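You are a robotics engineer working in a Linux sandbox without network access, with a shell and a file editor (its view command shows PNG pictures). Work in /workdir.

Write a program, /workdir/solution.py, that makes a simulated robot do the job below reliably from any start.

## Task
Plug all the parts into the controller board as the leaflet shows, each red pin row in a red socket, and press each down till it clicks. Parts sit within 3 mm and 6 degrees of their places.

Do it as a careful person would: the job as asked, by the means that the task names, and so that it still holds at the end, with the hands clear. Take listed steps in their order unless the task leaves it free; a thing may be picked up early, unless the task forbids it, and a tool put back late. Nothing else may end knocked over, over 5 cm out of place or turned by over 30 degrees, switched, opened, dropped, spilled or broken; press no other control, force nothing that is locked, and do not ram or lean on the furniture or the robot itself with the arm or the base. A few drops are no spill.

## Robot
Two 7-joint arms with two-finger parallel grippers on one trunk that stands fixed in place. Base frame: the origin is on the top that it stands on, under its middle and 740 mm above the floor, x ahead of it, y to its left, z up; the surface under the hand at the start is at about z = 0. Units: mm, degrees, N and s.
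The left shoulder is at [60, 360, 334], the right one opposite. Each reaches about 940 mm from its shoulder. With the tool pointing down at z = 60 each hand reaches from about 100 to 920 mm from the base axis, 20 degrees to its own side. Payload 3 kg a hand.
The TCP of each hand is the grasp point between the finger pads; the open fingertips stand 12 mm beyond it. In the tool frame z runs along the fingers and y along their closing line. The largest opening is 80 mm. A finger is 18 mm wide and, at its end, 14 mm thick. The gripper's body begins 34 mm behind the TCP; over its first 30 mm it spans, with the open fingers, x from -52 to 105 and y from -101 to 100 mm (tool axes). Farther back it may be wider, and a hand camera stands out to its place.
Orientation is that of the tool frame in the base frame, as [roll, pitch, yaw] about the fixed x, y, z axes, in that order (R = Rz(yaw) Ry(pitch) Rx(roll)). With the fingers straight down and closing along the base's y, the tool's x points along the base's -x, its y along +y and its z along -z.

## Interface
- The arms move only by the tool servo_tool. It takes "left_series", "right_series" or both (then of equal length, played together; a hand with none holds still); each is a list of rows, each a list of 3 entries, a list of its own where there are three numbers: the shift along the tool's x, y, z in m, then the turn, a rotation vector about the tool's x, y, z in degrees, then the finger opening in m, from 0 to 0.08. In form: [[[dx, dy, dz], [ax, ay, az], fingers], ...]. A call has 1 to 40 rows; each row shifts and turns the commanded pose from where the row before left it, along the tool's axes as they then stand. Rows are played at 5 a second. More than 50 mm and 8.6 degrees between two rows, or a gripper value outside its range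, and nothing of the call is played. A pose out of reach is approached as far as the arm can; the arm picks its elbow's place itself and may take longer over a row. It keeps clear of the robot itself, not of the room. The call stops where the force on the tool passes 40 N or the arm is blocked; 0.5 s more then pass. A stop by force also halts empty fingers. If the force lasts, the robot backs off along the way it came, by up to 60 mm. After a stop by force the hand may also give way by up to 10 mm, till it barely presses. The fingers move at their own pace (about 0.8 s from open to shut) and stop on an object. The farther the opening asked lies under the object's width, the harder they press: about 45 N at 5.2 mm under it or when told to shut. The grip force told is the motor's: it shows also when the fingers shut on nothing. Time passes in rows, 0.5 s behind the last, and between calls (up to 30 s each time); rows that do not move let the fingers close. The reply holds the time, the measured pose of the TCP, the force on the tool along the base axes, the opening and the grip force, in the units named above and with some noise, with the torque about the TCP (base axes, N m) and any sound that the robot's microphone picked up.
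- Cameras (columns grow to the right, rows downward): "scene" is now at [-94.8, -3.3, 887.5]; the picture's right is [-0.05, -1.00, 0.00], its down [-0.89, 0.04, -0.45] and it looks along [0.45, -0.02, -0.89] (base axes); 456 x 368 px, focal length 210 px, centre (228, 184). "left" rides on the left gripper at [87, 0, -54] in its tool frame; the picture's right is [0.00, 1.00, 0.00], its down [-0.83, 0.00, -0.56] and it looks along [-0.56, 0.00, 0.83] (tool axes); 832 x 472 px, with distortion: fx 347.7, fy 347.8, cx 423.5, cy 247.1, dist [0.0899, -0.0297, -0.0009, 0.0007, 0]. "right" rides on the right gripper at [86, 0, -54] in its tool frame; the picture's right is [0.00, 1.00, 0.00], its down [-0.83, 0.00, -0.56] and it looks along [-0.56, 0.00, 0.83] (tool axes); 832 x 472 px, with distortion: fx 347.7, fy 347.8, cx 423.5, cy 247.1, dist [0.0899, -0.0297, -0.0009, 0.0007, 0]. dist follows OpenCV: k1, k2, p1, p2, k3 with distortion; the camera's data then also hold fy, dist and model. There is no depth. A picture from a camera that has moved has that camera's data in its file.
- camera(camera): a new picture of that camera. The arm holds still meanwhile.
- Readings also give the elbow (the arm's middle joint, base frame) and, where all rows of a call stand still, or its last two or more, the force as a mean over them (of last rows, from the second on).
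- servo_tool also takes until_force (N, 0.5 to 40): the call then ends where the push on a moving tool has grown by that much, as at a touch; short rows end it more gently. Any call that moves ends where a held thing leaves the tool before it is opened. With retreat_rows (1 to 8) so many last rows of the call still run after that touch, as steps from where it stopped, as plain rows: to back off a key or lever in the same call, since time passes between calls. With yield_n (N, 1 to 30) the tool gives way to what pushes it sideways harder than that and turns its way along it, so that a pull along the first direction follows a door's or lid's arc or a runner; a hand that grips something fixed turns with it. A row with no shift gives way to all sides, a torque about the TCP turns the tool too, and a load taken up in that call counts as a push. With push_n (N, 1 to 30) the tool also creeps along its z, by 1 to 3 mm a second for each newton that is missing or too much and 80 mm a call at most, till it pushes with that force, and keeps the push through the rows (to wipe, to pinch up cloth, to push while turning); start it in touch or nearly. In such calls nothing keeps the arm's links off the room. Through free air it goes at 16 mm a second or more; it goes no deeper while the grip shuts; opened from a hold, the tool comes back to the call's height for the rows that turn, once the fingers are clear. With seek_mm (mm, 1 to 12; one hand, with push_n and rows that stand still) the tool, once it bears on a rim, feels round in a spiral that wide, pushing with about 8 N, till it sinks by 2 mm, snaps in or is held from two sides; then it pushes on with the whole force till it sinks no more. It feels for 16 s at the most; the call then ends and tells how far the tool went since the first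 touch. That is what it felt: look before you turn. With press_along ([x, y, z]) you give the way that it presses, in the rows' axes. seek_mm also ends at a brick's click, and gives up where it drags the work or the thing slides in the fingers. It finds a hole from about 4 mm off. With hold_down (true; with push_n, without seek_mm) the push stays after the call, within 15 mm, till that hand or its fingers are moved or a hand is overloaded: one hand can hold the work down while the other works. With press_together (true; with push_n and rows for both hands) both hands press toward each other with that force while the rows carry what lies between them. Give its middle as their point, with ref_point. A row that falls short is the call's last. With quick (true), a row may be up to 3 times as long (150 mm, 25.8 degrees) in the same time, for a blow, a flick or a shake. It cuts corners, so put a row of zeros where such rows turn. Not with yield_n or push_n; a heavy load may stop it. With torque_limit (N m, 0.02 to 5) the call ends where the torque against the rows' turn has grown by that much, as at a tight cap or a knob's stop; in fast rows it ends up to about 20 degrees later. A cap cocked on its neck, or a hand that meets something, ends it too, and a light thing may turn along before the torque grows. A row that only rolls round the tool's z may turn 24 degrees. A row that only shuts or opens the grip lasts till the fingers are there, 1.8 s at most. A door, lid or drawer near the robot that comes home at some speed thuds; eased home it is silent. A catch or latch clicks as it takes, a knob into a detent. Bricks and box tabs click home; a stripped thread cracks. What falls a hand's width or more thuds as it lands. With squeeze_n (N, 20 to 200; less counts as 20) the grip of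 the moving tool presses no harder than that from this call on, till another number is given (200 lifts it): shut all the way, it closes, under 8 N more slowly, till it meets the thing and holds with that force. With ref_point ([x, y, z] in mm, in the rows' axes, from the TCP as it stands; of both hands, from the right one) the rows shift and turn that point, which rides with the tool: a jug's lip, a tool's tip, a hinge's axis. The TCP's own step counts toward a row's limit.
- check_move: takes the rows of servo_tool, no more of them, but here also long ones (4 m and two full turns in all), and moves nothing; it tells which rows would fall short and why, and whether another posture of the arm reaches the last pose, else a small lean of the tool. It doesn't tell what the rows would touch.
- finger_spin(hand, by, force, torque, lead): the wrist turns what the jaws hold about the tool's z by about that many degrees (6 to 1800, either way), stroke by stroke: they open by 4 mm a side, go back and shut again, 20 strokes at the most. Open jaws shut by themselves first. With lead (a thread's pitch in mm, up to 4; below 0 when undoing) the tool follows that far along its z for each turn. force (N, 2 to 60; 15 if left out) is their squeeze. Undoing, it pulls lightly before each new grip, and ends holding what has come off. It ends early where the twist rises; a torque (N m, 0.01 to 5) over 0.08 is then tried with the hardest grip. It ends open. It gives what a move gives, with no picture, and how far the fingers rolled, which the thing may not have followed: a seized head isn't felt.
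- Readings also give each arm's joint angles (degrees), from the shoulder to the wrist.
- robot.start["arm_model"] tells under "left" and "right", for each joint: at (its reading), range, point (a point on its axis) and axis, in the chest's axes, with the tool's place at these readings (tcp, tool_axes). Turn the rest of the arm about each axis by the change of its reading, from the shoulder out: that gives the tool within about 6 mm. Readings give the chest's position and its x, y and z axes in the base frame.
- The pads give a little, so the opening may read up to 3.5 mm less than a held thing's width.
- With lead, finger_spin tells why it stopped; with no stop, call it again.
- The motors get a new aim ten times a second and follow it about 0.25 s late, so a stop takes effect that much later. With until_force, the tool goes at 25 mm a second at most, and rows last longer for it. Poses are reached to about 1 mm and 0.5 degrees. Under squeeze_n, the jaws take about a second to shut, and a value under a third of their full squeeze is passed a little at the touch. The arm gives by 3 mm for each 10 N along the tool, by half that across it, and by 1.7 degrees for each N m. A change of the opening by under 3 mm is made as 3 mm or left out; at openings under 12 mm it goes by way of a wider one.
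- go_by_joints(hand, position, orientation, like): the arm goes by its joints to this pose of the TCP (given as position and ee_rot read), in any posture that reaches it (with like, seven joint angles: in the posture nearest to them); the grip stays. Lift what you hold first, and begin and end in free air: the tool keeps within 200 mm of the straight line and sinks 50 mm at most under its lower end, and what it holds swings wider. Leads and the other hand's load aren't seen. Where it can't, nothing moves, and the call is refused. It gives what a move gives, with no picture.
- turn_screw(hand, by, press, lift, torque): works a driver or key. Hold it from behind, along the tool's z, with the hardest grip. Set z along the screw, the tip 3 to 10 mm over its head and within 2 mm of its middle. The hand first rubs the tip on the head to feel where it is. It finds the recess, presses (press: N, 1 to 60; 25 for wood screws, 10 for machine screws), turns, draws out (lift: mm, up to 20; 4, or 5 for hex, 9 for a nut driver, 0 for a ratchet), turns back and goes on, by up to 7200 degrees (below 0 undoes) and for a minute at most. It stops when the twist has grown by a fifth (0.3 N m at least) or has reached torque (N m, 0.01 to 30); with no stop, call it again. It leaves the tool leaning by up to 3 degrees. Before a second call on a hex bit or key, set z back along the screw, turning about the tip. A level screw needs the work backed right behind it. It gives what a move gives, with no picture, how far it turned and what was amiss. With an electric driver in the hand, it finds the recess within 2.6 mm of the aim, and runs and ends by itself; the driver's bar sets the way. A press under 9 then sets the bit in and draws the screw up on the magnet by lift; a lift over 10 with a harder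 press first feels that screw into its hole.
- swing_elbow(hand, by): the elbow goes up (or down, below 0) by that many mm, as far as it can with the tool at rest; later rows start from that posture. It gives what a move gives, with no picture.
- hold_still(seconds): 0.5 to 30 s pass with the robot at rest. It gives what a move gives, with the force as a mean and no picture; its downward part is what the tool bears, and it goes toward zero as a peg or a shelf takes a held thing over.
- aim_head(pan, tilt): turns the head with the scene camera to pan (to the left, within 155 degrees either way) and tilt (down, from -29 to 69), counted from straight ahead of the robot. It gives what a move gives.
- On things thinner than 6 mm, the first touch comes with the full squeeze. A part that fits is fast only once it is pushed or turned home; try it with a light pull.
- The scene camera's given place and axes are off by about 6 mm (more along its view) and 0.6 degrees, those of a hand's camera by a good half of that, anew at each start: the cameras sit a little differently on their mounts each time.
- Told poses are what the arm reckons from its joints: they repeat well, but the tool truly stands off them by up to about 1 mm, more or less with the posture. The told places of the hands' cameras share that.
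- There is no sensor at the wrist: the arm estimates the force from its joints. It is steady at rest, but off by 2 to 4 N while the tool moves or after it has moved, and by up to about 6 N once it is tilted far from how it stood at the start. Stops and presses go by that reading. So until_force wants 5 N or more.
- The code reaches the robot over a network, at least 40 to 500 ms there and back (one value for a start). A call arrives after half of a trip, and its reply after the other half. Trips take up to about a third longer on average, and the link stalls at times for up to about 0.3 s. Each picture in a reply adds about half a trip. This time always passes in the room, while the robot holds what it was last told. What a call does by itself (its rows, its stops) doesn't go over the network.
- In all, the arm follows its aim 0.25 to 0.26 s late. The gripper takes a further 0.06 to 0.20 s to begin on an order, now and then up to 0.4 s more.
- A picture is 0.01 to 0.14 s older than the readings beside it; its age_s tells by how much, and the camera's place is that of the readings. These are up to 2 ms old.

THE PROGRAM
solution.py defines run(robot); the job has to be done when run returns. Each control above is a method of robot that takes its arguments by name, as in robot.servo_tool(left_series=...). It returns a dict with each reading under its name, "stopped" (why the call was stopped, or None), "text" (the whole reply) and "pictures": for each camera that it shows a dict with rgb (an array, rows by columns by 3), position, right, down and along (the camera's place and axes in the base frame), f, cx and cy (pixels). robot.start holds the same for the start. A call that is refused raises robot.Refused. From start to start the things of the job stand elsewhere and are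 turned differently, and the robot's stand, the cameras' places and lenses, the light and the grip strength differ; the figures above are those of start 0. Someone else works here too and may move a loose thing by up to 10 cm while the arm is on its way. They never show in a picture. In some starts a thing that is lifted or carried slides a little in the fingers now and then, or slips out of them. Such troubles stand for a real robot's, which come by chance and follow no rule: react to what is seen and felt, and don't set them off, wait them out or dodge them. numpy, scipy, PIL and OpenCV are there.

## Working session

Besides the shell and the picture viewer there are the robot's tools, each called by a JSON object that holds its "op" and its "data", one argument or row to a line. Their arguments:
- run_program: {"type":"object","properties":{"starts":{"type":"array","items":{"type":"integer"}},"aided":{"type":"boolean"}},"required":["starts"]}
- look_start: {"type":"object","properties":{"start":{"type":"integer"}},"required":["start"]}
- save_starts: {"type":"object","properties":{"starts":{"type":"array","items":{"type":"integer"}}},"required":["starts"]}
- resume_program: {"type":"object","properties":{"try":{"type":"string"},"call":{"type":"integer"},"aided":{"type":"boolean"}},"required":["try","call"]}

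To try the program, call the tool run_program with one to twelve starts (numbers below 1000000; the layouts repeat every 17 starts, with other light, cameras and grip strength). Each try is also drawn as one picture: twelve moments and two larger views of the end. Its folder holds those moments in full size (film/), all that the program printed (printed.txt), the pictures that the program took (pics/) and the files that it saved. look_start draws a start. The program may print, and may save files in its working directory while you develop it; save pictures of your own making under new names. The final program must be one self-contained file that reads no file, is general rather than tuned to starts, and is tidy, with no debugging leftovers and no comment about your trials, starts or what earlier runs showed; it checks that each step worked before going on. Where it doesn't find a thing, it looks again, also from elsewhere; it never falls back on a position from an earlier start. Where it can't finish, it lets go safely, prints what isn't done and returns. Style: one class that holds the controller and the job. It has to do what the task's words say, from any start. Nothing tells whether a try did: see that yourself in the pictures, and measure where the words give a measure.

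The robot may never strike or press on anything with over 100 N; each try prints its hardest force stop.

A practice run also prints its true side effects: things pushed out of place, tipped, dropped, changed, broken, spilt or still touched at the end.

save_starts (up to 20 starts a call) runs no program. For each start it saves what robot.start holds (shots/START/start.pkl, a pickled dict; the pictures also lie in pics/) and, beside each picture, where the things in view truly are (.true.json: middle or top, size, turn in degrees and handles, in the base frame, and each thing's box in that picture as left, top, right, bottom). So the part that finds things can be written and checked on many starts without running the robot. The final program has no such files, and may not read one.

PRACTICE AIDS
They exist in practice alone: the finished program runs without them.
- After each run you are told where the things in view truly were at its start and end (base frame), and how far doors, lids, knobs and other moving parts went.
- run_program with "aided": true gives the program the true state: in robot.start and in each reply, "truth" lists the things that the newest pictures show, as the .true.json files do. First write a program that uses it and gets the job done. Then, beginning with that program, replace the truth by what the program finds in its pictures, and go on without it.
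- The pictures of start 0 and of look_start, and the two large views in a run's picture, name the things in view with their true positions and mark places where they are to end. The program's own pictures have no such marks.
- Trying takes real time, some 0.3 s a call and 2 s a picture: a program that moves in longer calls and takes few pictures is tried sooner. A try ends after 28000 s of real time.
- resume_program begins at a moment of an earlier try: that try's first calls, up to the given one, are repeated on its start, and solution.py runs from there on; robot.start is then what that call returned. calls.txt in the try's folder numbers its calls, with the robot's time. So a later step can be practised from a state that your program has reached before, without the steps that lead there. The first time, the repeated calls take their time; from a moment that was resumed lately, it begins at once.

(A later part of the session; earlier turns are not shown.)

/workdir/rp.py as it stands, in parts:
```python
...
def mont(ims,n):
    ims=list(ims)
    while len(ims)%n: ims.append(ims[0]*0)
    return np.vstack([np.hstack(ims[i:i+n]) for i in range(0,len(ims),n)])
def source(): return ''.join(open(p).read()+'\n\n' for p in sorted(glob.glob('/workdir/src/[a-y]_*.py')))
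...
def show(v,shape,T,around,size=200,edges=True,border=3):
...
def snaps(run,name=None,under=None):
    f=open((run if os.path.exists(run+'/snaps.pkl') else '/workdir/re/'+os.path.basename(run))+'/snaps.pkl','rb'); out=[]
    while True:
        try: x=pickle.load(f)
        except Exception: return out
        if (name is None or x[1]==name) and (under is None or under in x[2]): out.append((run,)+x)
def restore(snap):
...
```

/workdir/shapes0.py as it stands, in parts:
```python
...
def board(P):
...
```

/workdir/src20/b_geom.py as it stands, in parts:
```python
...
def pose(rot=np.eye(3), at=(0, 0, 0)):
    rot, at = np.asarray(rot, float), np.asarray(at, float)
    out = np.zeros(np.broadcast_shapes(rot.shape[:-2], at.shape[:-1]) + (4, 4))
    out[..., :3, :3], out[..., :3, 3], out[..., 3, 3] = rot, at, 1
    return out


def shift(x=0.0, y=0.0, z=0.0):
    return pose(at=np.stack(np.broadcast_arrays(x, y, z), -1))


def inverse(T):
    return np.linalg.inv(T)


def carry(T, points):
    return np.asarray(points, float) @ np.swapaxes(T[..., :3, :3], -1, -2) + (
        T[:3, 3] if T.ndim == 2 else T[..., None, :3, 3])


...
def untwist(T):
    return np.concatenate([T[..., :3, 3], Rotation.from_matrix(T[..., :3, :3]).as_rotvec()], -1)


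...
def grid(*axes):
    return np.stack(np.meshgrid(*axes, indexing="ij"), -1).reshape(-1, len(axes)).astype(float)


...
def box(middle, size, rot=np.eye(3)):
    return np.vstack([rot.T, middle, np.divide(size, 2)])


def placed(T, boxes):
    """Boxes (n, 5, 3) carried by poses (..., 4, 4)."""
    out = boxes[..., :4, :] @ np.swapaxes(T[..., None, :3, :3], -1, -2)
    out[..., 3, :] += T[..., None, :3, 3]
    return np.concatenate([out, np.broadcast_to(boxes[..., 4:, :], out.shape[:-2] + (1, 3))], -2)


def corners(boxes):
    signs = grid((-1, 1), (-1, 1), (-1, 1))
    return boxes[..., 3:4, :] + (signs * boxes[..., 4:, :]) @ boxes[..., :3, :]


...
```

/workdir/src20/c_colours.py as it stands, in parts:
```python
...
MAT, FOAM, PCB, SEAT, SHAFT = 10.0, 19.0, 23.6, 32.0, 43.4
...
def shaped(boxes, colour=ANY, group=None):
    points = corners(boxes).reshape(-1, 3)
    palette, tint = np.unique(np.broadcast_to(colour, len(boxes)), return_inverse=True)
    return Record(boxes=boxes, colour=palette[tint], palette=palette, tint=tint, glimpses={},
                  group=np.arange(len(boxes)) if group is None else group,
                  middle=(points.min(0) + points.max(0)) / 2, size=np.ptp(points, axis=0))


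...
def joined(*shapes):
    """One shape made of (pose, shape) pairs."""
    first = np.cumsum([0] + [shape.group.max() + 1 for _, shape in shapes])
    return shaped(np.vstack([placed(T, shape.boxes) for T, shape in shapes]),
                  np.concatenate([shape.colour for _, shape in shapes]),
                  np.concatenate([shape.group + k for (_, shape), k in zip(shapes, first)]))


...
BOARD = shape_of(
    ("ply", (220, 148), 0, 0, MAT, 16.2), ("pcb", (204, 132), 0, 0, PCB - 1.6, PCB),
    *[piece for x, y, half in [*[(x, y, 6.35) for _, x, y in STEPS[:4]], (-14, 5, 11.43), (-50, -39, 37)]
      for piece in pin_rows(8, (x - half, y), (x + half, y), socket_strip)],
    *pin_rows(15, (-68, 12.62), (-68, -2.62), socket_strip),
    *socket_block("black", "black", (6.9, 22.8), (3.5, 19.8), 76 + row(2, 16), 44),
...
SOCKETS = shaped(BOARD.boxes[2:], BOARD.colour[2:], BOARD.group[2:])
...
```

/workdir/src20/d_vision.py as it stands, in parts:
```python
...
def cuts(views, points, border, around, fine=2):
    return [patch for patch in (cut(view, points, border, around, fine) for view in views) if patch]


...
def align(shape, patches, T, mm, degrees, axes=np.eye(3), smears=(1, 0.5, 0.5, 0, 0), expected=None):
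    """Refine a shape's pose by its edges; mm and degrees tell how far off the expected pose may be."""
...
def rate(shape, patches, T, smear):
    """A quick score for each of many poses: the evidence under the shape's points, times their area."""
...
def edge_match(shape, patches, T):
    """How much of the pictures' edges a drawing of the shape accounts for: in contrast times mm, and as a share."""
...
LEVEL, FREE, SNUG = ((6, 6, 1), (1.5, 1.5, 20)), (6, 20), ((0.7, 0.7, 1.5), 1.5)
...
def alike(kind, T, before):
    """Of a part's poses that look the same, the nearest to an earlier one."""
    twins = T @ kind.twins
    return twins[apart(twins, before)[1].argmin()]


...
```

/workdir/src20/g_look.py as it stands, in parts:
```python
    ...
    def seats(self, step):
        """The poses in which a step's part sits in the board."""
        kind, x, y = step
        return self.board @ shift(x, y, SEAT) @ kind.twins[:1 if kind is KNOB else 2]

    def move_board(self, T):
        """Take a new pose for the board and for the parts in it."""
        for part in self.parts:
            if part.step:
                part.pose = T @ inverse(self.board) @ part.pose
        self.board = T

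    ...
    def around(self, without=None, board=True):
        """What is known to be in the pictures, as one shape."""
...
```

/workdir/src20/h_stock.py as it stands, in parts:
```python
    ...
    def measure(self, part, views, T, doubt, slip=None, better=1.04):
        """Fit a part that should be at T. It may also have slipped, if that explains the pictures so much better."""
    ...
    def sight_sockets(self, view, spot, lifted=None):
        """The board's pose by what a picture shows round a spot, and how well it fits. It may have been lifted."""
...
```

View /tmp/a.png

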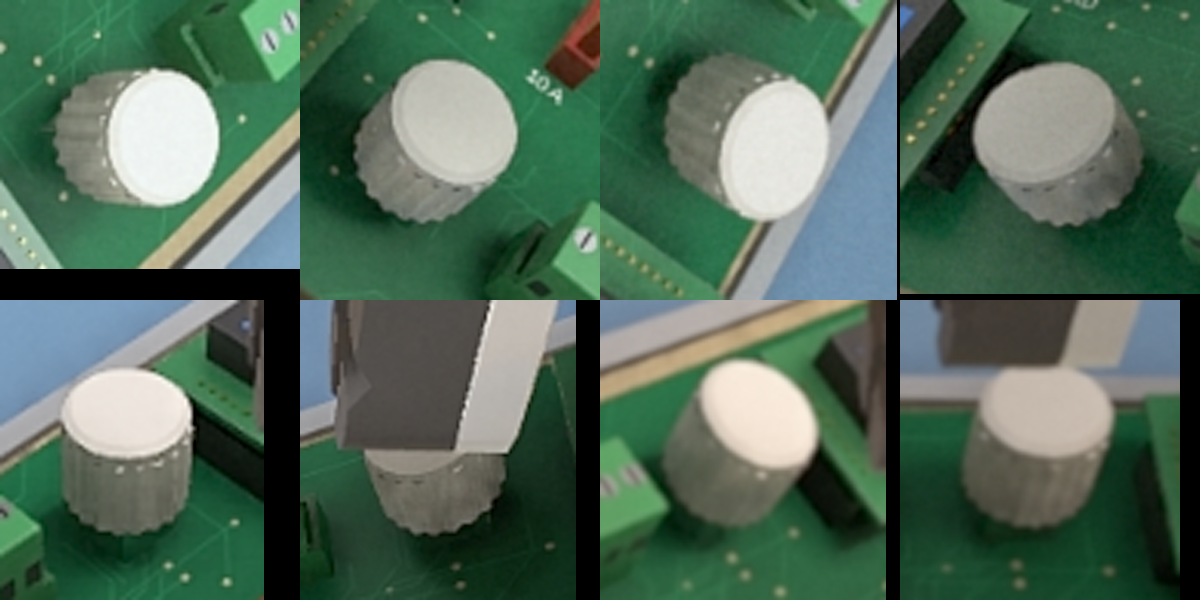

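```bash
cd /workdir; grep -n "twins" src/*.py; sed -n 150,430p src/d_vision.py
```

```text
src/c_colours.py:128:                  twins=pose(turn("z", np.arange(0, 360, 360 / symmetry))))
src/d_vision.py:273:        off, turned = apart(T[:, None], T[0] @ kind.twins)
src/d_vision.py:330:                    angle(face[:3] @ kind.twins[:, :3, :3], -T[2, :3]).min() > 4 for T in found):
src/d_vision.py:359:    if len(kind.twins) == 1:
src/d_vision.py:375:    twins = T @ kind.twins
src/d_vision.py:376:    return twins[apart(twins, before)[1].argmin()]
src/d_vision.py:381:    if len(kind.twins) == 1:
src/d_vision.py:400:    return [refine(kind, patches, start, LEVEL) for start in distinct(kind, T, 4, 25, 3 * min(len(kind.twins), 3))]
src/g_look.py:21:        return self.board @ shift(x, y, SEAT) @ kind.twins[:1 if kind is KNOB else 2]
    A = np.block([[into, -into @ np.cross(np.eye(3), shape.middle)], [np.zeros((3, 3)), into]])
    A = A * (5 / np.r_[np.broadcast_to(mm, 3), np.radians(np.broadcast_to(degrees, 3))])[:, None]
    for smear in smears:
        H, g = A.T @ A, -A.T @ A @ untwist(inverse(expected) @ T)
        for patch in patches:
            h, pulled = pull(patch, shape, T, smear)
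            H, g = H + h, g + pulled
        step = 1.25 * np.linalg.solve(H, g)
        T = T @ twist(step / max(1, np.linalg.norm(step[:3]) / 2.5, np.linalg.norm(step[3:]) / 0.15))
    return T


def even_light(patch, expected):
    """The patch's picture with the light's tint and the shadows taken out, as told by the ground."""
    plain, lens, clipped = expected <= COLOUR["foam"], patch.view.lens, patch.image > 0.97
    paints = PAINTS[expected * plain] + 0.02
    gain = np.log((patch.image + 0.02) / paints)
    gain += clipped * np.clip(gain[..., 1:2] + lens.light - lens.light[1] - gain, 0, 0.12)
    fits = plain & (np.ptp(gain - lens.light, axis=-1) < 0.35)
    usual = np.median(gain[fits], 0) if fits.sum() > 300 else lens.light
    if fits.sum() > 30000:
        lens.light = usual
    gain -= usual
    weight = (plain & (np.ptp(gain, axis=-1) < 0.15) & (np.abs(gain.mean(-1)) < 0.9)).astype(np.float32)
    small = cv2.resize(np.dstack([gain * weight[..., None], weight]), None, fx=0.25, fy=0.25,
                       interpolation=cv2.INTER_AREA)
    small = cv2.resize(blur(small, max(1, 1.5 * patch.scale)), expected.shape[::-1])
    light = np.exp(usual + small[..., :3] / (small[..., 3:] + 0.01))
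    return np.maximum((patch.image + 0.02) / light, paints * clipped) - 0.02


def evidence(patch, colours, smear=0.0):
    """For each of the colours and each pixel, how much likelier that colour is than what should be there."""
    likeness = likeness_table()
    if patch.tones is None:
        expected = patch.expected[::patch.fine, ::patch.fine]
        reach = np.ones((2 * int(0.8 * patch.scale + 1.5) + 1,) * 2, np.uint8)
        patch.tones = tone_bins(even_light(patch, expected))
        patch.usual = np.full(expected.shape, -2.3, np.float32)
        for k in np.unique(expected):
            usual = likeness[k].take(patch.tones)
            if k == COLOUR["foam"]:
                usual = np.maximum(usual, likeness[COLOUR["black"]].take(patch.tones) - 2)
            near = cv2.dilate((expected == k).astype(np.uint8), reach) > 0
            np.maximum(patch.usual, usual, out=patch.usual, where=near)
    key = (tuple(colours), smear)
    if key not in patch.layers:
        patch.layers[key] = np.array([blur(np.clip(likeness[k].take(patch.tones) - patch.usual, -3, 3),
                                           smear * patch.scale) for k in colours])
    return patch.layers[key]


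WAYS = sphere_points(240)


def point_count(shape):
    return 120 if shape.size.max() < 100 else 1200


def glimpse(shape, way):
    """Evenly spread points of a shape as it looks along one of WAYS: places, colours, area of each."""
    if way not in shape.glimpses:
        count, axes = point_count(shape), facing(WAYS[way])
        flat = corners(shape.boxes).reshape(-1, 3) @ axes
        steps = np.arange(5 * count)[:, None] * [0.7548777, 0.5698403, 0] % 1
        origins = (flat.min(0) + steps * np.ptp(flat, axis=0) - [0, 0, 1]) @ axes.T
        t, which = in_lots(lambda lot: np.stack(first_hit(lot, WAYS[way], shape.boxes), -1), origins, 700).T
        hit = np.nonzero(np.isfinite(t))[0]
        area = len(hit) / len(t) * np.ptp(flat, axis=0)[:2].prod() / count
        hit = np.resize(hit, count)
        shape.glimpses[way] = ((origins[hit] + t[hit, None] * WAYS[way]).astype(np.float32),
                               shape.tint[which[hit].astype(int)], area)
    return shape.glimpses[way]


def glimpses(shape, view, T):
    """For each of the poses T, the points of the shape that the camera sees, their colours and area."""
    toward = np.einsum("ni,nij->nj", carry(T, shape.middle[None])[:, 0] - view.pose[:3, 3], T[:, :3, :3])
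    ways, index = np.unique((toward @ WAYS.T).argmax(1), return_inverse=True)
    points, colours, area = (np.array(v)[index] for v in zip(*(glimpse(shape, way) for way in ways)))
    return carry(T.astype(np.float32), points), colours, area


def sighted(patch, points):
    """The rows and columns of points in a patch, and which of the points are in sight."""
    view, (height, width) = patch.view, patch.image.shape[:2]
    u, v = np.moveaxis(np.rint(project(view, points) - patch.low).astype(int), -1, 0)
    depth = (points - view.pose[:3, 3]) @ view.pose[:3, 2]
    inside = (u >= 0) & (v >= 0) & (u < width) & (v < height) & (depth > 20)
    u, v = u * inside, v * inside
    return v, u, inside & (depth < patch.hidden[v * patch.fine, u * patch.fine] + 1.5)


def rate(shape, patches, T, smear):
    """A quick score for each of many poses: the evidence under the shape's points, times their area."""
    def score(patch, poses):
        points, colours, area = glimpses(shape, patch.view, poses)
        v, u, seen = sighted(patch, points)
        return (evidence(patch, shape.palette, smear)[colours, v, u] * seen).sum(1) * area

    return in_lots(lambda poses: sum(score(patch, poses) for patch in patches), T, 150000 // point_count(shape))


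def climb(shape, patches, T, mm, degrees, smears, axes=np.eye(3), tries=40):
    """Improve each of the poses by ever smaller random steps along and about the axes; the best come first."""
    random = np.random.default_rng(0)
    steps = np.r_[np.broadcast_to(mm, 3), np.radians(np.broadcast_to(degrees, 3))]
    for k, smear in enumerate(smears):
        noise = random.normal(size=(len(T), tries, 6)) * steps * 0.65 ** k * (random.random((len(T), tries, 6)) < 0.6)
        noise[:, 0] = 0
        frame = pose(axes, carry(T, shape.middle[None]))
        trials = frame @ twist(noise.reshape(-1, 6)).reshape(len(T), tries, 4, 4) @ inverse(frame) @ T[:, None]
        scores = rate(shape, patches, trials.reshape(-1, 4, 4), smear).reshape(len(T), tries)
        order = np.argsort(-scores.max(1))
        T = trials[order, scores.argmax(1)[order]]
    return T


def distinct(kind, T, mm, degrees, count):
    """The first few of a part's poses that differ from all before them."""
    kept = []
    while len(T) and len(kept) < count:
        kept.append(T[0])
        off, turned = apart(T[:, None], T[0] @ kind.twins)
        T = T[((off > mm) | (turned > degrees)).all(1)]
    return np.array(kept)


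def judge(shape, patches, T):
    """A pose's full score, the mean evidence on the shape, the share of it in sight, and the spill round it."""
    score = area = whole = spill = rim = 1e-6
    for patch in patches:
        layers, fine = evidence(patch, shape.palette), patch.fine
        depth, face = draw(patch, placed(T, shape.boxes))
        v, u = np.nonzero((face >= 0) & (depth < patch.hidden + 1))
        each = 1 / (patch.scale * fine) ** 2
        score += layers[shape.tint[face[v, u] // 3], v // fine, u // fine].sum() * each
        area += len(v) * each
        _, colours, sizes = glimpses(shape, patch.view, T[None])
        whole += sizes[0] * colours.size
        away = cv2.distanceTransform((face[::fine, ::fine] < 0).astype(np.uint8), cv2.DIST_L2, 3)
        ring = (away > 1.5 + 0.7 * patch.scale) & (away < 1.5 + 3.5 * patch.scale)
        spill += np.maximum(layers[:, ring].max(0), 0).sum()
        rim += ring.sum()
    return Record(pose=T, score=score / len(patches), mean=score / area, seen=area / whole, spill=spill / rim)


def edge_match(shape, patches, T):
    """How much of the pictures' edges a drawing of the shape accounts for: in contrast times mm, and as a share."""
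    strength = lambda image: np.linalg.norm(np.gradient(image, axis=(0, 1)), axis=(0, 3))
    before = after = 1e-6
    for patch in patches:
        art, image = paint(patch, shape, T), blur(patch.image, 1.3)
        before += strength(image)[art.usable].sum() / patch.scale
        after += strength(image - blur(art.drawn, 1.3))[art.usable].sum() / patch.scale
    return (before - after) / len(patches), 1 - after / before


TURNS = (facing(sphere_points(90))[:, None] @ turn("z", np.arange(0, 360, 20))).reshape(-1, 3, 3)
QUARTER_TURNS = Rotation.create_group("O").as_matrix()
HALF_TURNS = pose(np.array([np.eye(3), turn("z", 180), turn("x", 180), turn("y", 180)]))


def about(shape, T, moves):
    """The poses T with the shape moved about its own middle."""
    return (T[..., None, :, :] @ shift(*shape.middle) @ moves @ shift(*-shape.middle)).reshape(-1, 4, 4)


def middle_of(kind, T):
    return T[..., :3, :3] @ kind.shape.middle + T[..., :3, 3]


def rests(kind):
    """The poses in which a part can lie on a level floor at height 0, with its middle over the origin."""
    if kind.rests is None:
        weight = kind.hull[:, 4].prod(1) @ kind.hull[:, 3] / kind.hull[:, 4].prod(1).sum()
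        faces, found = ConvexHull(corners(kind.hull).reshape(-1, 3)).equations, []
        for face in faces:
            foot = weight - (face[:3] @ weight + face[3]) * face[:3]
            if (faces[:, :3] @ foot + faces[:, 3]).max() < 0.02 and all(
                    angle(face[:3] @ kind.twins[:, :3, :3], -T[2, :3]).min() > 4 for T in found):
                rot = facing(-face[:3]).T
                found.append(pose(rot, np.r_[-(rot @ kind.shape.middle)[:2], -face[3]]))
        kind.rests = np.array(found)
    return kind.rests


def floor_heights(points, ground):
    """The height of the ground under points (..., 2)."""
    above = np.concatenate([points, np.full(points.shape[:-1] + (1,), 100.0)], -1)
    return 100 - first_hit(above, -UP, ground)[0]


def grounded(kind, T, ground):
    """The pose raised or lowered a little, so that the part just rests on the ground."""
    points = corners(placed(T, kind.hull)).reshape(-1, 3)
    gaps = points[:, 2] - floor_heights(points[:, :2], ground)
    gap = gaps[gaps > -2.5].min(initial=9)
    return shift(z=-gap * (gap < 2.5)) @ T


# How far off a pose may be, in mm and in degrees
LEVEL, FREE, SNUG = ((6, 6, 1), (1.5, 1.5, 20)), (6, 20), ((0.7, 0.7, 1.5), 1.5)


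def refine(kind, patches, T, doubt, lead=0.0, expected=None):
    """Fit a part's edges. The lead is the evidence that its red row is on the side taken, not the other."""
    smears = np.array([1.8, 1.5, 1.2, 0.8, 0.5, 0.3, 0, 0]) * patches[0].scale
    found = judge(kind.shape, patches, align(kind.shape, patches, T, *doubt, smears=smears, expected=expected))
    if len(kind.twins) == 1:
        flipped = judge(kind.shape, patches, found.pose @ HALF_TURNS[1])
        lead += found.score - flipped.score
        found = found if lead >= 0 else flipped
    found.lead, found.level = abs(lead), doubt is LEVEL
    found.edges, found.share = edge_match(kind.shape, patches, found.pose)
    return found


def credible(found):
    """Whether a fit rests on the part's edges, or on its colours where the picture shows hardly any."""
    return (found.edges > 3.5 and found.share > 0.13) or (found.mean > 1 and found.spill < 0.3 and found.seen > 0.5)


def alike(kind, T, before):
    """Of a part's poses that look the same, the nearest to an earlier one."""
    twins = T @ kind.twins
    return twins[apart(twins, before)[1].argmin()]


def right_way_up(kind, patches, found):
    """A fit, or the same with the pins on another side of the body if that explains more of the edges."""
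    if len(kind.twins) == 1:
        return found
    body = shaped(kind.hull[:kind.solid])
    turns = about(body, np.eye(4), pose(QUARTER_TURNS[np.abs(np.abs(QUARTER_TURNS) @ body.size - body.size).max(1) < 3]))
    poses = found.pose @ distinct(kind, turns, 1, 5, 24)
    edges = [edge_match(kind.shape, patches, T)[0] for T in poses]
    return refine(kind, patches, poses[np.argmax(edges)], SNUG) if max(edges) > 1.03 * found.edges + 1.2 else found


def search_level(kind, patches, spot, ground):
    """The likeliest poses of a part that lies flat near a spot, or is stuck upright into the foam."""
    shape, T = kind.shape, []
    for floor in np.unique(np.round(floor_heights(spot[:2] + grid((-9, 0, 9), (-9, 0, 9)), ground))):
        T += list(shift(z=floor) @ rests(kind)) + [shift(*-shape.middle[:2], floor)] * int(abs(floor - FOAM) < 2)
    step = shape.size.max() / 8 + 1
    moves = grid((-step, 0, step), (-step, 0, step), np.arange(0, 360, 12))
    T = (pose(turn("z", moves[:, 2]), moves * [1, 1, 0] + [*spot[:2], 0])[:, None] @ np.array(T)).reshape(-1, 4, 4)
    T = distinct(kind, T[np.argsort(-rate(shape, patches, T, 1.5))], 9, 20, 30)
    T = climb(shape, patches, T, (step, step, 0), (0, 0, 7), (1.5, 0.7, 0.7, 0.3, 0.3), tries=24)
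    return [refine(kind, patches, start, LEVEL) for start in distinct(kind, T, 4, 25, 3 * min(len(kind.twins), 3))]


def search_free(kind, patches, middles):
    """The likeliest poses, however turned, of a part whose middle lies near one of the given points."""
    shape = kind.shape
    T = (pose(TURNS, np.asarray(middles)[:, None]) @ shift(*-shape.middle)).reshape(-1, 4, 4)
    T = distinct(kind, T[np.argsort(-rate(shape, patches, T, 1.5))[:1500]], 6, 28, 24)
    T = climb(shape, patches, T, 2 + shape.size.max() / 20, 12, (1.5, 1.5, 0.7, 0.7))
    T = climb(shape, patches, about(shape, distinct(kind, T, 4, 20, 5), HALF_TURNS), 1.5, 7, (0.7, 0.7, 0.3, 0.3))
    return [refine(kind, patches, start, FREE) for start in distinct(kind, T, 3, 20, 3)]


def best_resting(kind, found, ground):
    """The best of the found poses, by the pictures and by whether the ground would carry the part so."""
    score, edges = max(one.score for one in found), max(one.edges for one in found)
    for one in found:
        gaps = box_gaps(placed(one.pose, kind.hull), ground)
        in_foam = one.pose[2, 2] > 0.98 and one.pose[2, 3] > FOAM - 2
        sunk = -gaps[:kind.solid if in_foam else None].min()
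        amiss = max(0, sunk - 1.2) + max(0, gaps.min() - 1.2)
        one.worth = (0.3 * one.score / max(score, 100) + 0.7 * one.edges / max(edges, 1)
                     - 0.05 * min(amiss, 8) - 0.05 * (not one.level) + 0.05 * in_foam)
    return max(found, key=lambda one: one.worth)


def search(kind, patches, spot, ground, guesses=()):
    """The likeliest pose of a part that lies near a spot."""
    found = search_level(kind, patches, spot, ground) + [refine(kind, patches, T, FREE) for T in guesses]
    middles = [spot, middle_of(kind, best_resting(kind, found, ground).pose) + 2 * UP]
    return right_way_up(kind, patches, best_resting(kind, found + search_free(kind, patches, middles), ground))
```

```bash
cd /workdir; export OMP_NUM_THREADS=1 OPENBLAS_NUM_THREADS=1; cat > t57.py <<'EOF'
# board re-sighting before stands
from rp import *
exec(source())
out=[]
for S in sys.argv[1:]:
    run='runs/'+S
    for x in snaps(run,'stands'):
        s,a,k=restore(x); part,views=a[:2]
        if 'review' in x[3] : continue
        if not views: continue
        seat=alike(part.kind,s.seats(part.step)[0],part.pose); part.lead=min(part.lead,30)
        f=s.measure(part,views,seat,SNUG,(3,8),1.25 if part.fast else 1.04); d0=(inverse(seat)@f.pose)[:3,3]
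        B,sh=s.sight_sockets(views[0],seat[:3,3]); mv=carry(B@inverse(s.board),seat[:3,3])-seat[:3,3]
        s.move_board(B); seat=alike(part.kind,s.seats(part.step)[0],part.pose)
        g=s.measure(part,views,seat,SNUG,(3,8),1.25 if part.fast else 1.04); d1=(inverse(seat)@g.pose)[:3,3]
        out.append((np.hypot(*d0[:2]),np.hypot(*d1[:2]),d0[2],d1[2],sh,np.linalg.norm(mv)))
        if max(out[-1][:2])>1.3 or sh<.33 or out[-1][-1]>1.5: print(S[-2:],x[1],part.kind.name[:8],len(views),part.fast,np.round(d0,1),'board',np.round(mv,1),'%.2f'%sh,np.round(d1,1))
o=np.array(out); print(len(o)); print(np.round(np.percentile(o,[5,50,90,99],axis=0),2))
EOF
(python3 t57.py 020_start61 020_start62 020_start63 020_start64 > /tmp/o1.txt 2>&1 &  python3 t57.py 020_start65 020_start66 020_start67 020_start68 > /tmp/o2.txt 2>&1; wait); cat /tmp/o1.txt /tmp/o2.txt
```

```text
63 839 long ter 1 True [0.3 1.5 1.4] board [ 1.7 -1.4 -1.2] 0.37 [0.1 0.2 1.3]
59
[[ 0.09  0.1  -0.72 -0.48  0.47  0.16]
 [ 0.33  0.22 -0.01  0.06  0.6   0.42]
 [ 0.75  0.52  1.18  1.18  0.66  0.84]
 [ 1.37  0.72  1.89  1.87  0.69  1.68]]
65 1056 long ter 1 True [-0.2  1.4  0.7] board [ 1.4 -0.2 -0. ] 0.35 [-0.2  0.2  0.5]
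66 819 long ter 1 True [-0.3 -0.2  0.2] board [-0.2  0.7 -0.1] 0.32 [-0.1 -0.1  0.8]
68 480 display 1 True [-2.1  0.8 -0.9] board [-1.5  0.6 -2.5] 0.46 [-1.6  1.6  0.9]
68 487 display 2 True [-1.4  1.8  0.1] board [-0.6  1.4 -1.9] 0.54 [-0.4  2.5  2.1]
55
[[ 0.08  0.05 -0.84 -0.53  0.45  0.16]
 [ 0.31  0.21  0.04  0.12  0.6   0.41]
 [ 0.83  0.62  0.93  0.88  0.68  0.79]
 [ 2.26  2.42  3.2   3.44  0.7   2.67]]
```

```bash
cd /workdir; export OMP_NUM_THREADS=1; cat > t58.py <<'EOF'
from rp import *
exec(source())
run='runs/'+sys.argv[1]; ims=[]
for x in snaps(run,'stands'):
    s,a,k=restore(x)
    if x[1]<int(sys.argv[2]): print(x[1],a[0].kind.name,np.round(s.board[:3,3],1),np.round(np.degrees(untwist(inverse(s.mat)@s.board)[3:]),2))
    if x[1] in (480,487):
        for v in a[1]:
            spot=a[0].pose[:3,3]
            patches=cuts([v],corners(placed(s.board,BOARD.boxes)),0,s.around(board=False))
            for shape,T in((SOCKETS,s.board),(SOCKETS,shift(2,2,0)@s.board),(BOARD,s.board),(BOARD,shift(2,2,0)@s.board)):
                B=align(shape,patches,T,(3,3,0.3),(0.1,0.1,1),smears=(3,2,2,1,1,.5,0,0)); print('  ',v.hand,len(shape.boxes),np.round(carry(B@inverse(s.board),spot)-spot,1),np.round(edge_match(shape,patches,B),2))
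            B,sh=s.sight_sockets(v,spot); print('   sight',np.round(carry(B@inverse(s.board),spot)-spot,1),sh)
            ims.append(show(v,BOARD,s.board,s.around(board=False),600))
cv2.imwrite('/tmp/a.png',mont(ims,2))
EOF
python3 t58.py 020_start68 500
```

```text
101 stepper driver [333.2  40.    0.7] [-0.04 -0.03  0.01]
164 stepper driver [3.326e+02 3.970e+01 1.000e-01] [-0.13  0.22  0.09]
232 stepper driver [332.5  38.8   0.4] [-0.07 -0.15 -0.  ]
286 stepper driver [3.326e+02 3.860e+01 1.000e-01] [-0.08 -0.21 -0.08]
370 card reader [3.331e+02 3.920e+01 3.000e-01] [ 0.2  -0.08 -0.02]
427 processor [332.6  39.1   0.4] [ 0.12 -0.18 -0.05]
480 display [332.9  39.    1. ] [ 0.54 -0.11  0.09]
   right 159 [-0.8 -0.8 -0.8] [32.32  0.09]
   right 159 [ 1.3  1.9 -0.4] [209.76   0.49]
   right 161 [1.4 1.2 0.2] [100.35   0.12]
   right 161 [ 1.4  2.  -0.2] [234.98   0.28]
   sight [-1.5  0.6 -2.5] 0.4605062895797965
487 display [332.9  39.    1. ] [ 0.54 -0.11  0.09]
   right 159 [ 0.1 -0.6 -0.6] [93.78  0.19]
   right 159 [ 1.4  2.1 -0.3] [314.43   0.57]
   right 161 [1.5 1.5 0.3] [2.5291e+02 2.0000e-01]
   right 161 [ 1.4  2.  -0.2] [4.9411e+02 4.0000e-01]
   sight [-0.6  1.4 -1.9] 0.536544187394123
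   left 159 [ 1.7  0.7 -0. ] [123.88   0.22]
   left 159 [ 1.8  1.6 -0.3] [270.62   0.47]
   left 161 [ 0.8  1.4 -0.1] [2.5605e+02 1.4000e-01]
   left 161 [ 1.3  1.6 -0.3] [4.9235e+02 2.8000e-01]
   sight [0.9 0.1 0.7] 0.36395186433998233
```

View /tmp/a.png

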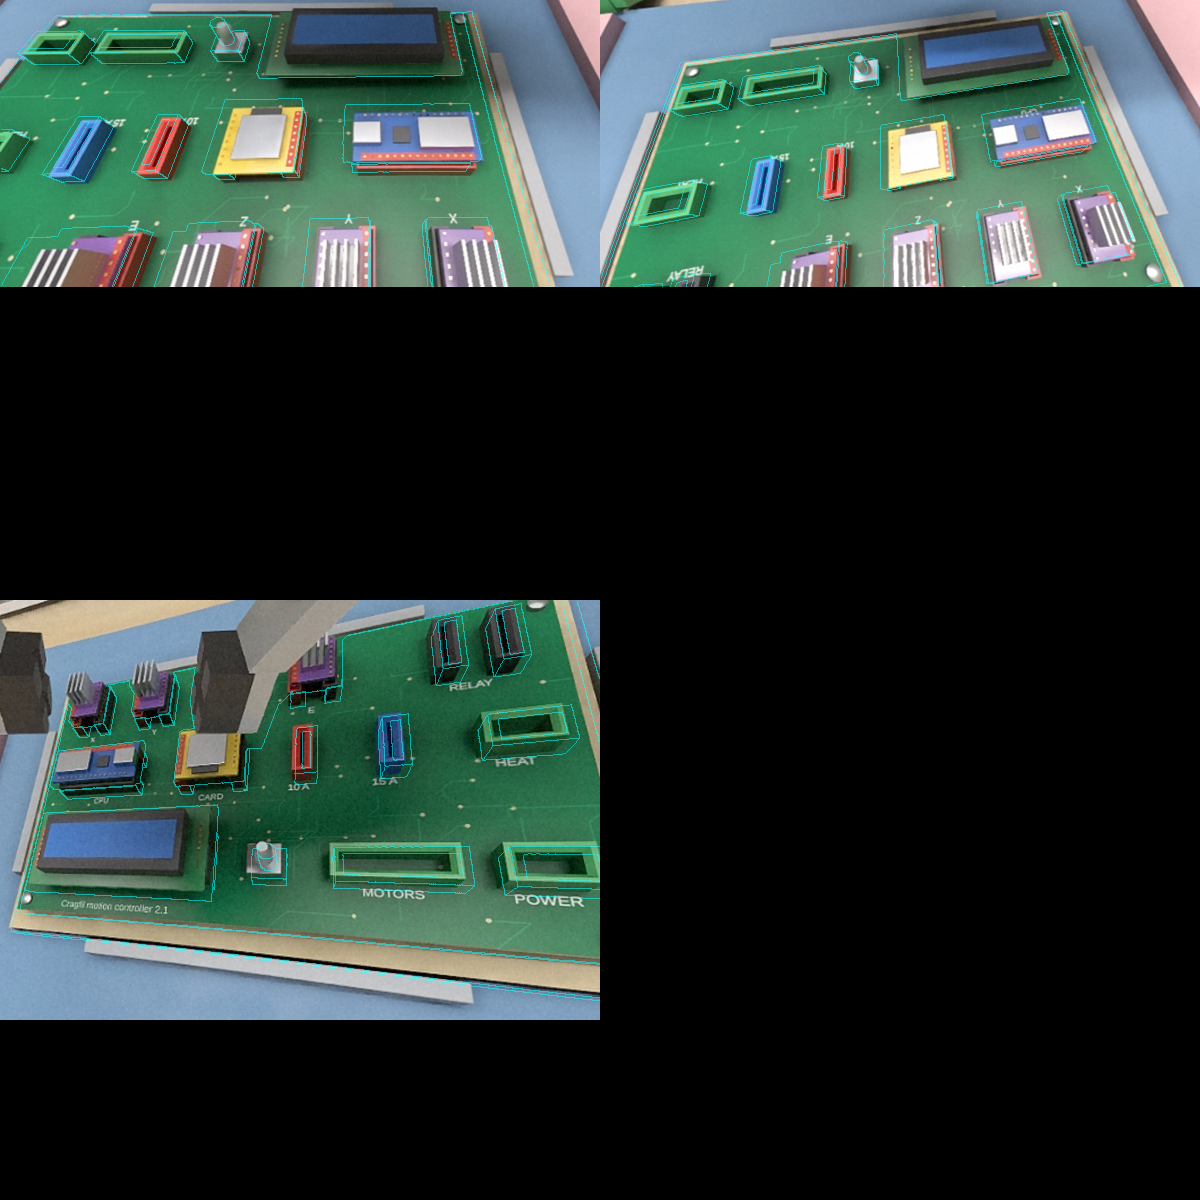

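```bash
cd /workdir; export OMP_NUM_THREADS=1 OPENBLAS_NUM_THREADS=1; sed -n 95,150p src/d_vision.py; cat > t59.py <<'EOF'
# recovery of a slid board
from rp import *
import time
exec(source())
rng=np.random.default_rng(1)
def patches_of(s,view,spot): return cuts([view], corners(box([*spot[:2], SEAT - 6], (110, 100, 12), s.board[:3, :3])), 0, s.around(board=False))
def A(s,v,spot): return s.sight_sockets(v,spot)
def B(s,v,spot):
    p=patches_of(s,v,spot); T=align(SOCKETS,p,s.board,(3,3,0.8),(0.3,0.3,1),smears=(10,8,6,4,2,1,.5,0,0)); return T,edge_match(SOCKETS,p,T)[1]
def C(s,v,spot):
    p=patches_of(s,v,spot); Ts=[align(SOCKETS,p,shift(x,y,0)@s.board,(2,2,0.8),(0.3,0.3,1),smears=(3,2,1,.5,0,0)) for x,y in((0,0),(1.7,1.7),(-1.7,1.7),(1.7,-1.7),(-1.7,-1.7))]
    sh=[edge_match(SOCKETS,p,T)[1] for T in Ts]; return Ts[np.argmax(sh)],max(sh)
def D(s,v,spot):
    p=patches_of(s,v,spot); Ts=shift(0,0,0)@pose(np.eye(3),grid(np.arange(-3,3.1,.75),np.arange(-3,3.1,.75),[0]))@s.board
    T=Ts[rate(SOCKETS,p,Ts,0.5).argmax()]; T=align(SOCKETS,p,T,(2,2,0.8),(0.3,0.3,1),smears=(3,2,1,.5,0,0)); return T,edge_match(SOCKETS,p,T)[1]
R={f:[] for f in(A,B,C,D)}
for S in sys.argv[1:]:
    for x in list(snaps('runs/'+S,'sight_sockets'))[::3]:
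        s,a,k=restore(x); v,spot=a[:2]
        if len(a)>2: continue
        T0,sh0=s.sight_sockets(v,spot); s.move_board(shift(*rng.uniform(-3,3,2),0)@T0)
        for f in R:
            t=time.process_time(); T,sh=f(s,v,spot); R[f].append((np.linalg.norm(carry(T@inverse(T0),spot)-spot),sh,time.process_time()-t))
for f,r in R.items():
    r=np.array(r); print(f.__name__,len(r),'>0.7:',(r[:,0]>.7).sum(),'>1.5:',(r[:,0]>1.5).sum(),'med %.2f'%np.median(r[:,0]),'t %.2f'%r[:,2].mean(),np.round(r[r[:,0]>.7][:6,:2],2).tolist())
EOF
(python3 t59.py 020_start61 020_start62 020_start63 020_start64 > /tmp/o1.txt 2>&1 &  python3 t59.py 020_start65 020_start66 020_start67 > /tmp/o2.txt 2>&1; wait); cat /tmp/o1.txt /tmp/o2.txt
```

```text
        t = enter.max(0)
        hit = (t < (middle + reach).min(0)) & (t < depth[window]) & (t > 5)
        np.copyto(depth[window], t, where=hit)
        np.copyto(face[window], 3 * k + (enter[1] == t) + 2 * ((enter[2] == t) & (enter[1] != t)), where=hit)
    return depth, face


def paint(patch, shape, T):
    """Draw a shape with each kind of face in the colour that the picture shows there."""
    size, fine = patch.image.shape[1::-1], patch.fine
    shrink = lambda a: cv2.resize(a.astype(np.float32), size, interpolation=cv2.INTER_AREA)
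    grow = lambda a: cv2.resize(a, None, fx=fine, fy=fine, interpolation=cv2.INTER_NEAREST)
    depth, face = draw(patch, placed(T, shape.boxes))
    covered = (patch.hidden < depth - 1) & (face >= 0)
    label = np.where((face >= 0) & ~covered, shape.group[face // 3] * 3 + face % 3 + 1, 0)
    cover = shrink(label > 0)
    behind = spread(patch.image, (blur(cover, 1.0) < 0.1).astype(np.float32), 2.0)
    count, flat = np.maximum(np.bincount(label.ravel()), 1), label.ravel()
    colours, drawn = np.zeros((len(count), 3), np.float32), 0
    for _ in range(3):
        miss = grow(patch.image - drawn).reshape(-1, 3)
        colours += np.stack([np.bincount(flat, c) for c in miss.T], -1) / count[:, None]
        colours[0] = 0
        drawn = blur(shrink(colours.take(label, 0)) + behind * (1 - cover)[..., None], 0.8)
    front = shrink(cv2.erode(np.where(label > 0, depth, 1e4), np.ones((4 * fine + 1,) * 2, np.uint8)))
    foreign = np.where(patch.expected == ANY, patch.hidden, np.inf)
    near = foreign.reshape(size[1], fine, size[0], fine).min((1, 3)) < front
    usable = (front < 2e3) & (blur(near.astype(np.float32) * (front < 2e3), 1.0) < 0.05)
    return Record(drawn=drawn, front=front, usable=usable, cover=cover, label=label, face=face, colours=colours)


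def pull(patch, shape, T, smear):
    """The normal equations for a small move of the shape in its own frame."""
    view, art = patch.view, paint(patch, shape, T)
    drawn, use = blur(art.drawn, smear), art.usable
    miss = blur(patch.image, smear) - drawn
    miss -= spread(miss, use.astype(np.float32), 3 + 2 * smear)
    slope = np.stack(np.gradient(drawn, axis=(1, 0)), -1)[use]
    rays, front = view.lens.rays[patch.window][use], art.front[use][:, None]
    to_camera = inverse(view.pose) @ T
    points = carry(inverse(to_camera), rays * front)
    flow = np.stack([to_camera[k, :3] - rays[:, k:k + 1] * to_camera[2, :3] for k in (0, 1)], 1)
    flow *= view.lens.K[0, 0] / front[..., None]
    J = slope @ np.concatenate([flow, np.cross(points[:, None], flow)], -1)
    miss = miss[use]
    tolerance = 0.02 + 0.6 * np.linalg.norm(slope, axis=(1, 2))
    weight = 1 / (tolerance ** 2 + (miss ** 2).sum(1))
    weighted = (J * weight[:, None, None]).reshape(-1, 6)
    return weighted.T @ J.reshape(-1, 6), -weighted.T @ miss.ravel()


def align(shape, patches, T, mm, degrees, axes=np.eye(3), smears=(1, 0.5, 0.5, 0, 0), expected=None):
    """Refine a shape's pose by its edges; mm and degrees tell how far off the expected pose may be."""
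    expected = T if expected is None else expected
    into = axes.T @ expected[:3, :3]
    A = np.block([[into, -into @ np.cross(np.eye(3), shape.middle)], [np.zeros((3, 3)), into]])
A 41 >0.7: 12 >1.5: 7 med 0.32 t 1.46 [[2.55, 0.34], [1.89, 0.57], [1.73, 0.32], [0.71, 0.53], [1.16, 0.35], [1.26, 0.49]]
B 41 >0.7: 20 >1.5: 15 med 0.56 t 0.63 [[2.04, 0.33], [1.94, 0.07], [1.13, 0.41], [1.39, 0.18], [2.93, 0.15], [0.85, 0.55]]
C 41 >0.7: 8 >1.5: 3 med 0.34 t 1.79 [[2.14, 0.25], [2.85, 0.3], [0.96, 0.42], [1.15, 0.33], [0.88, 0.37], [0.7, 0.59]]
D 41 >0.7: 18 >1.5: 17 med 0.37 t 0.60 [[3.15, 0.05], [2.89, 0.17], [1.87, 0.31], [1.0, 0.52], [4.87, 0.14], [1.98, 0.13]]
A 31 >0.7: 10 >1.5: 6 med 0.50 t 1.30 [[1.83, 0.2], [1.23, 0.37], [2.26, 0.36], [0.8, 0.54], [3.05, 0.28], [5.28, 0.24]]
B 31 >0.7: 18 >1.5: 14 med 1.06 t 0.60 [[1.89, 0.43], [2.17, 0.08], [2.13, 0.08], [2.07, 0.36], [2.15, 0.4], [0.93, 0.49]]
C 31 >0.7: 6 >1.5: 2 med 0.37 t 1.72 [[1.99, 0.34], [2.04, 0.34], [1.48, 0.35], [0.97, 0.31], [1.36, 0.37], [0.84, 0.34]]
D 31 >0.7: 18 >1.5: 13 med 1.24 t 0.59 [[3.94, 0.26], [1.86, 0.26], [2.08, 0.21], [6.06, -0.01], [2.21, 0.27], [0.73, 0.61]]
```

```bash
cd /workdir; export OMP_NUM_THREADS=1 OPENBLAS_NUM_THREADS=1; python3 - <<'EOF'
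s=open('t59.py').read()
new='''
def loaded(s,full,base):
    return joined((np.eye(4),base),*[(inverse(s.board)@p.pose,p.kind.shape if full else shaped(p.kind.hull[:p.kind.solid])) for p in s.parts if p.step])
def bare(s,view,spot,size=(130,120,12)):
    keep=s.parts; s.parts=[p for p in keep if not p.step]; ar=s.around(board=False); s.parts=keep
    return cuts([view], corners(box([*spot[:2], SEAT - 6], size, s.board[:3, :3])), 0, ar)
def fine(s,v,spot,T):
    B0=s.board; s.move_board(T); p=patches_of(s,v,spot); s.move_board(B0); T=align(SOCKETS,p,T,(2,2,0.8),(0.3,0.3,1),smears=(2,1,.5,0,0)); return T,edge_match(SOCKETS,p,T)[1]
def E(s,v,spot):
    p=bare(s,v,spot); T=align(loaded(s,True,BOARD),p,s.board,(4,4,0.1),(0.05,0.05,1),smears=(4,4,3,3,2,2,1)); return fine(s,v,spot,T)
def F(s,v,spot):
    p=bare(s,v,spot); L=loaded(s,True,SOCKETS); Ts=pose(np.eye(3),grid(np.arange(-3,3.1,1.5),np.arange(-3,3.1,1.5),[0]))@s.board
    T=Ts[np.argmax([edge_match(L,p,T)[0] for T in Ts])]; T=align(L,p,T,(4,4,0.1),(0.05,0.05,1),smears=(3,2,1)); return fine(s,v,spot,T)
def G(s,v,spot):
    p=bare(s,v,spot); L=loaded(s,True,SOCKETS); Ts=pose(np.eye(3),grid(np.arange(-3.75,3.8,.75),np.arange(-3.75,3.8,.75),[0]))@s.board
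    T=Ts[rate(L,p,Ts,0.5).argmax()]; T=align(L,p,T,(4,4,0.1),(0.05,0.05,1),smears=(3,2,1)); return fine(s,v,spot,T)
R={f:[] for f in(E,F,G)}
'''
open('t60.py','w').write(s.replace('R={f:[] for f in(A,B,C,D)}\n',new))
EOF
(python3 t60.py 020_start61 020_start62 020_start63 020_start64 > /tmp/o1.txt 2>&1 &  python3 t60.py 020_start65 020_start66 020_start67 > /tmp/o2.txt 2>&1; wait); cat /tmp/o1.txt /tmp/o2.txt
```

```text
E 41 >0.7: 13 >1.5: 7 med 0.37 t 1.35 [[0.87, 0.38], [2.5, 0.11], [1.1, 0.41], [2.49, 0.15], [2.02, 0.31], [1.67, 0.22]]
F 41 >0.7: 0 >1.5: 0 med 0.14 t 2.66 []
G 41 >0.7: 8 >1.5: 5 med 0.16 t 1.27 [[3.07, 0.05], [4.95, 0.15], [1.95, 0.16], [2.92, 0.12], [2.75, 0.43], [0.73, 0.38]]
E 31 >0.7: 10 >1.5: 6 med 0.39 t 1.23 [[0.9, 0.34], [2.59, 0.06], [0.99, 0.3], [0.91, 0.35], [2.38, 0.31], [3.04, 0.27]]
F 31 >0.7: 1 >1.5: 0 med 0.13 t 2.46 [[0.82, 0.49]]
G 31 >0.7: 5 >1.5: 3 med 0.16 t 1.15 [[2.24, 0.29], [7.42, -0.02], [1.47, 0.39], [0.72, 0.5], [5.37, 0.2]]
```

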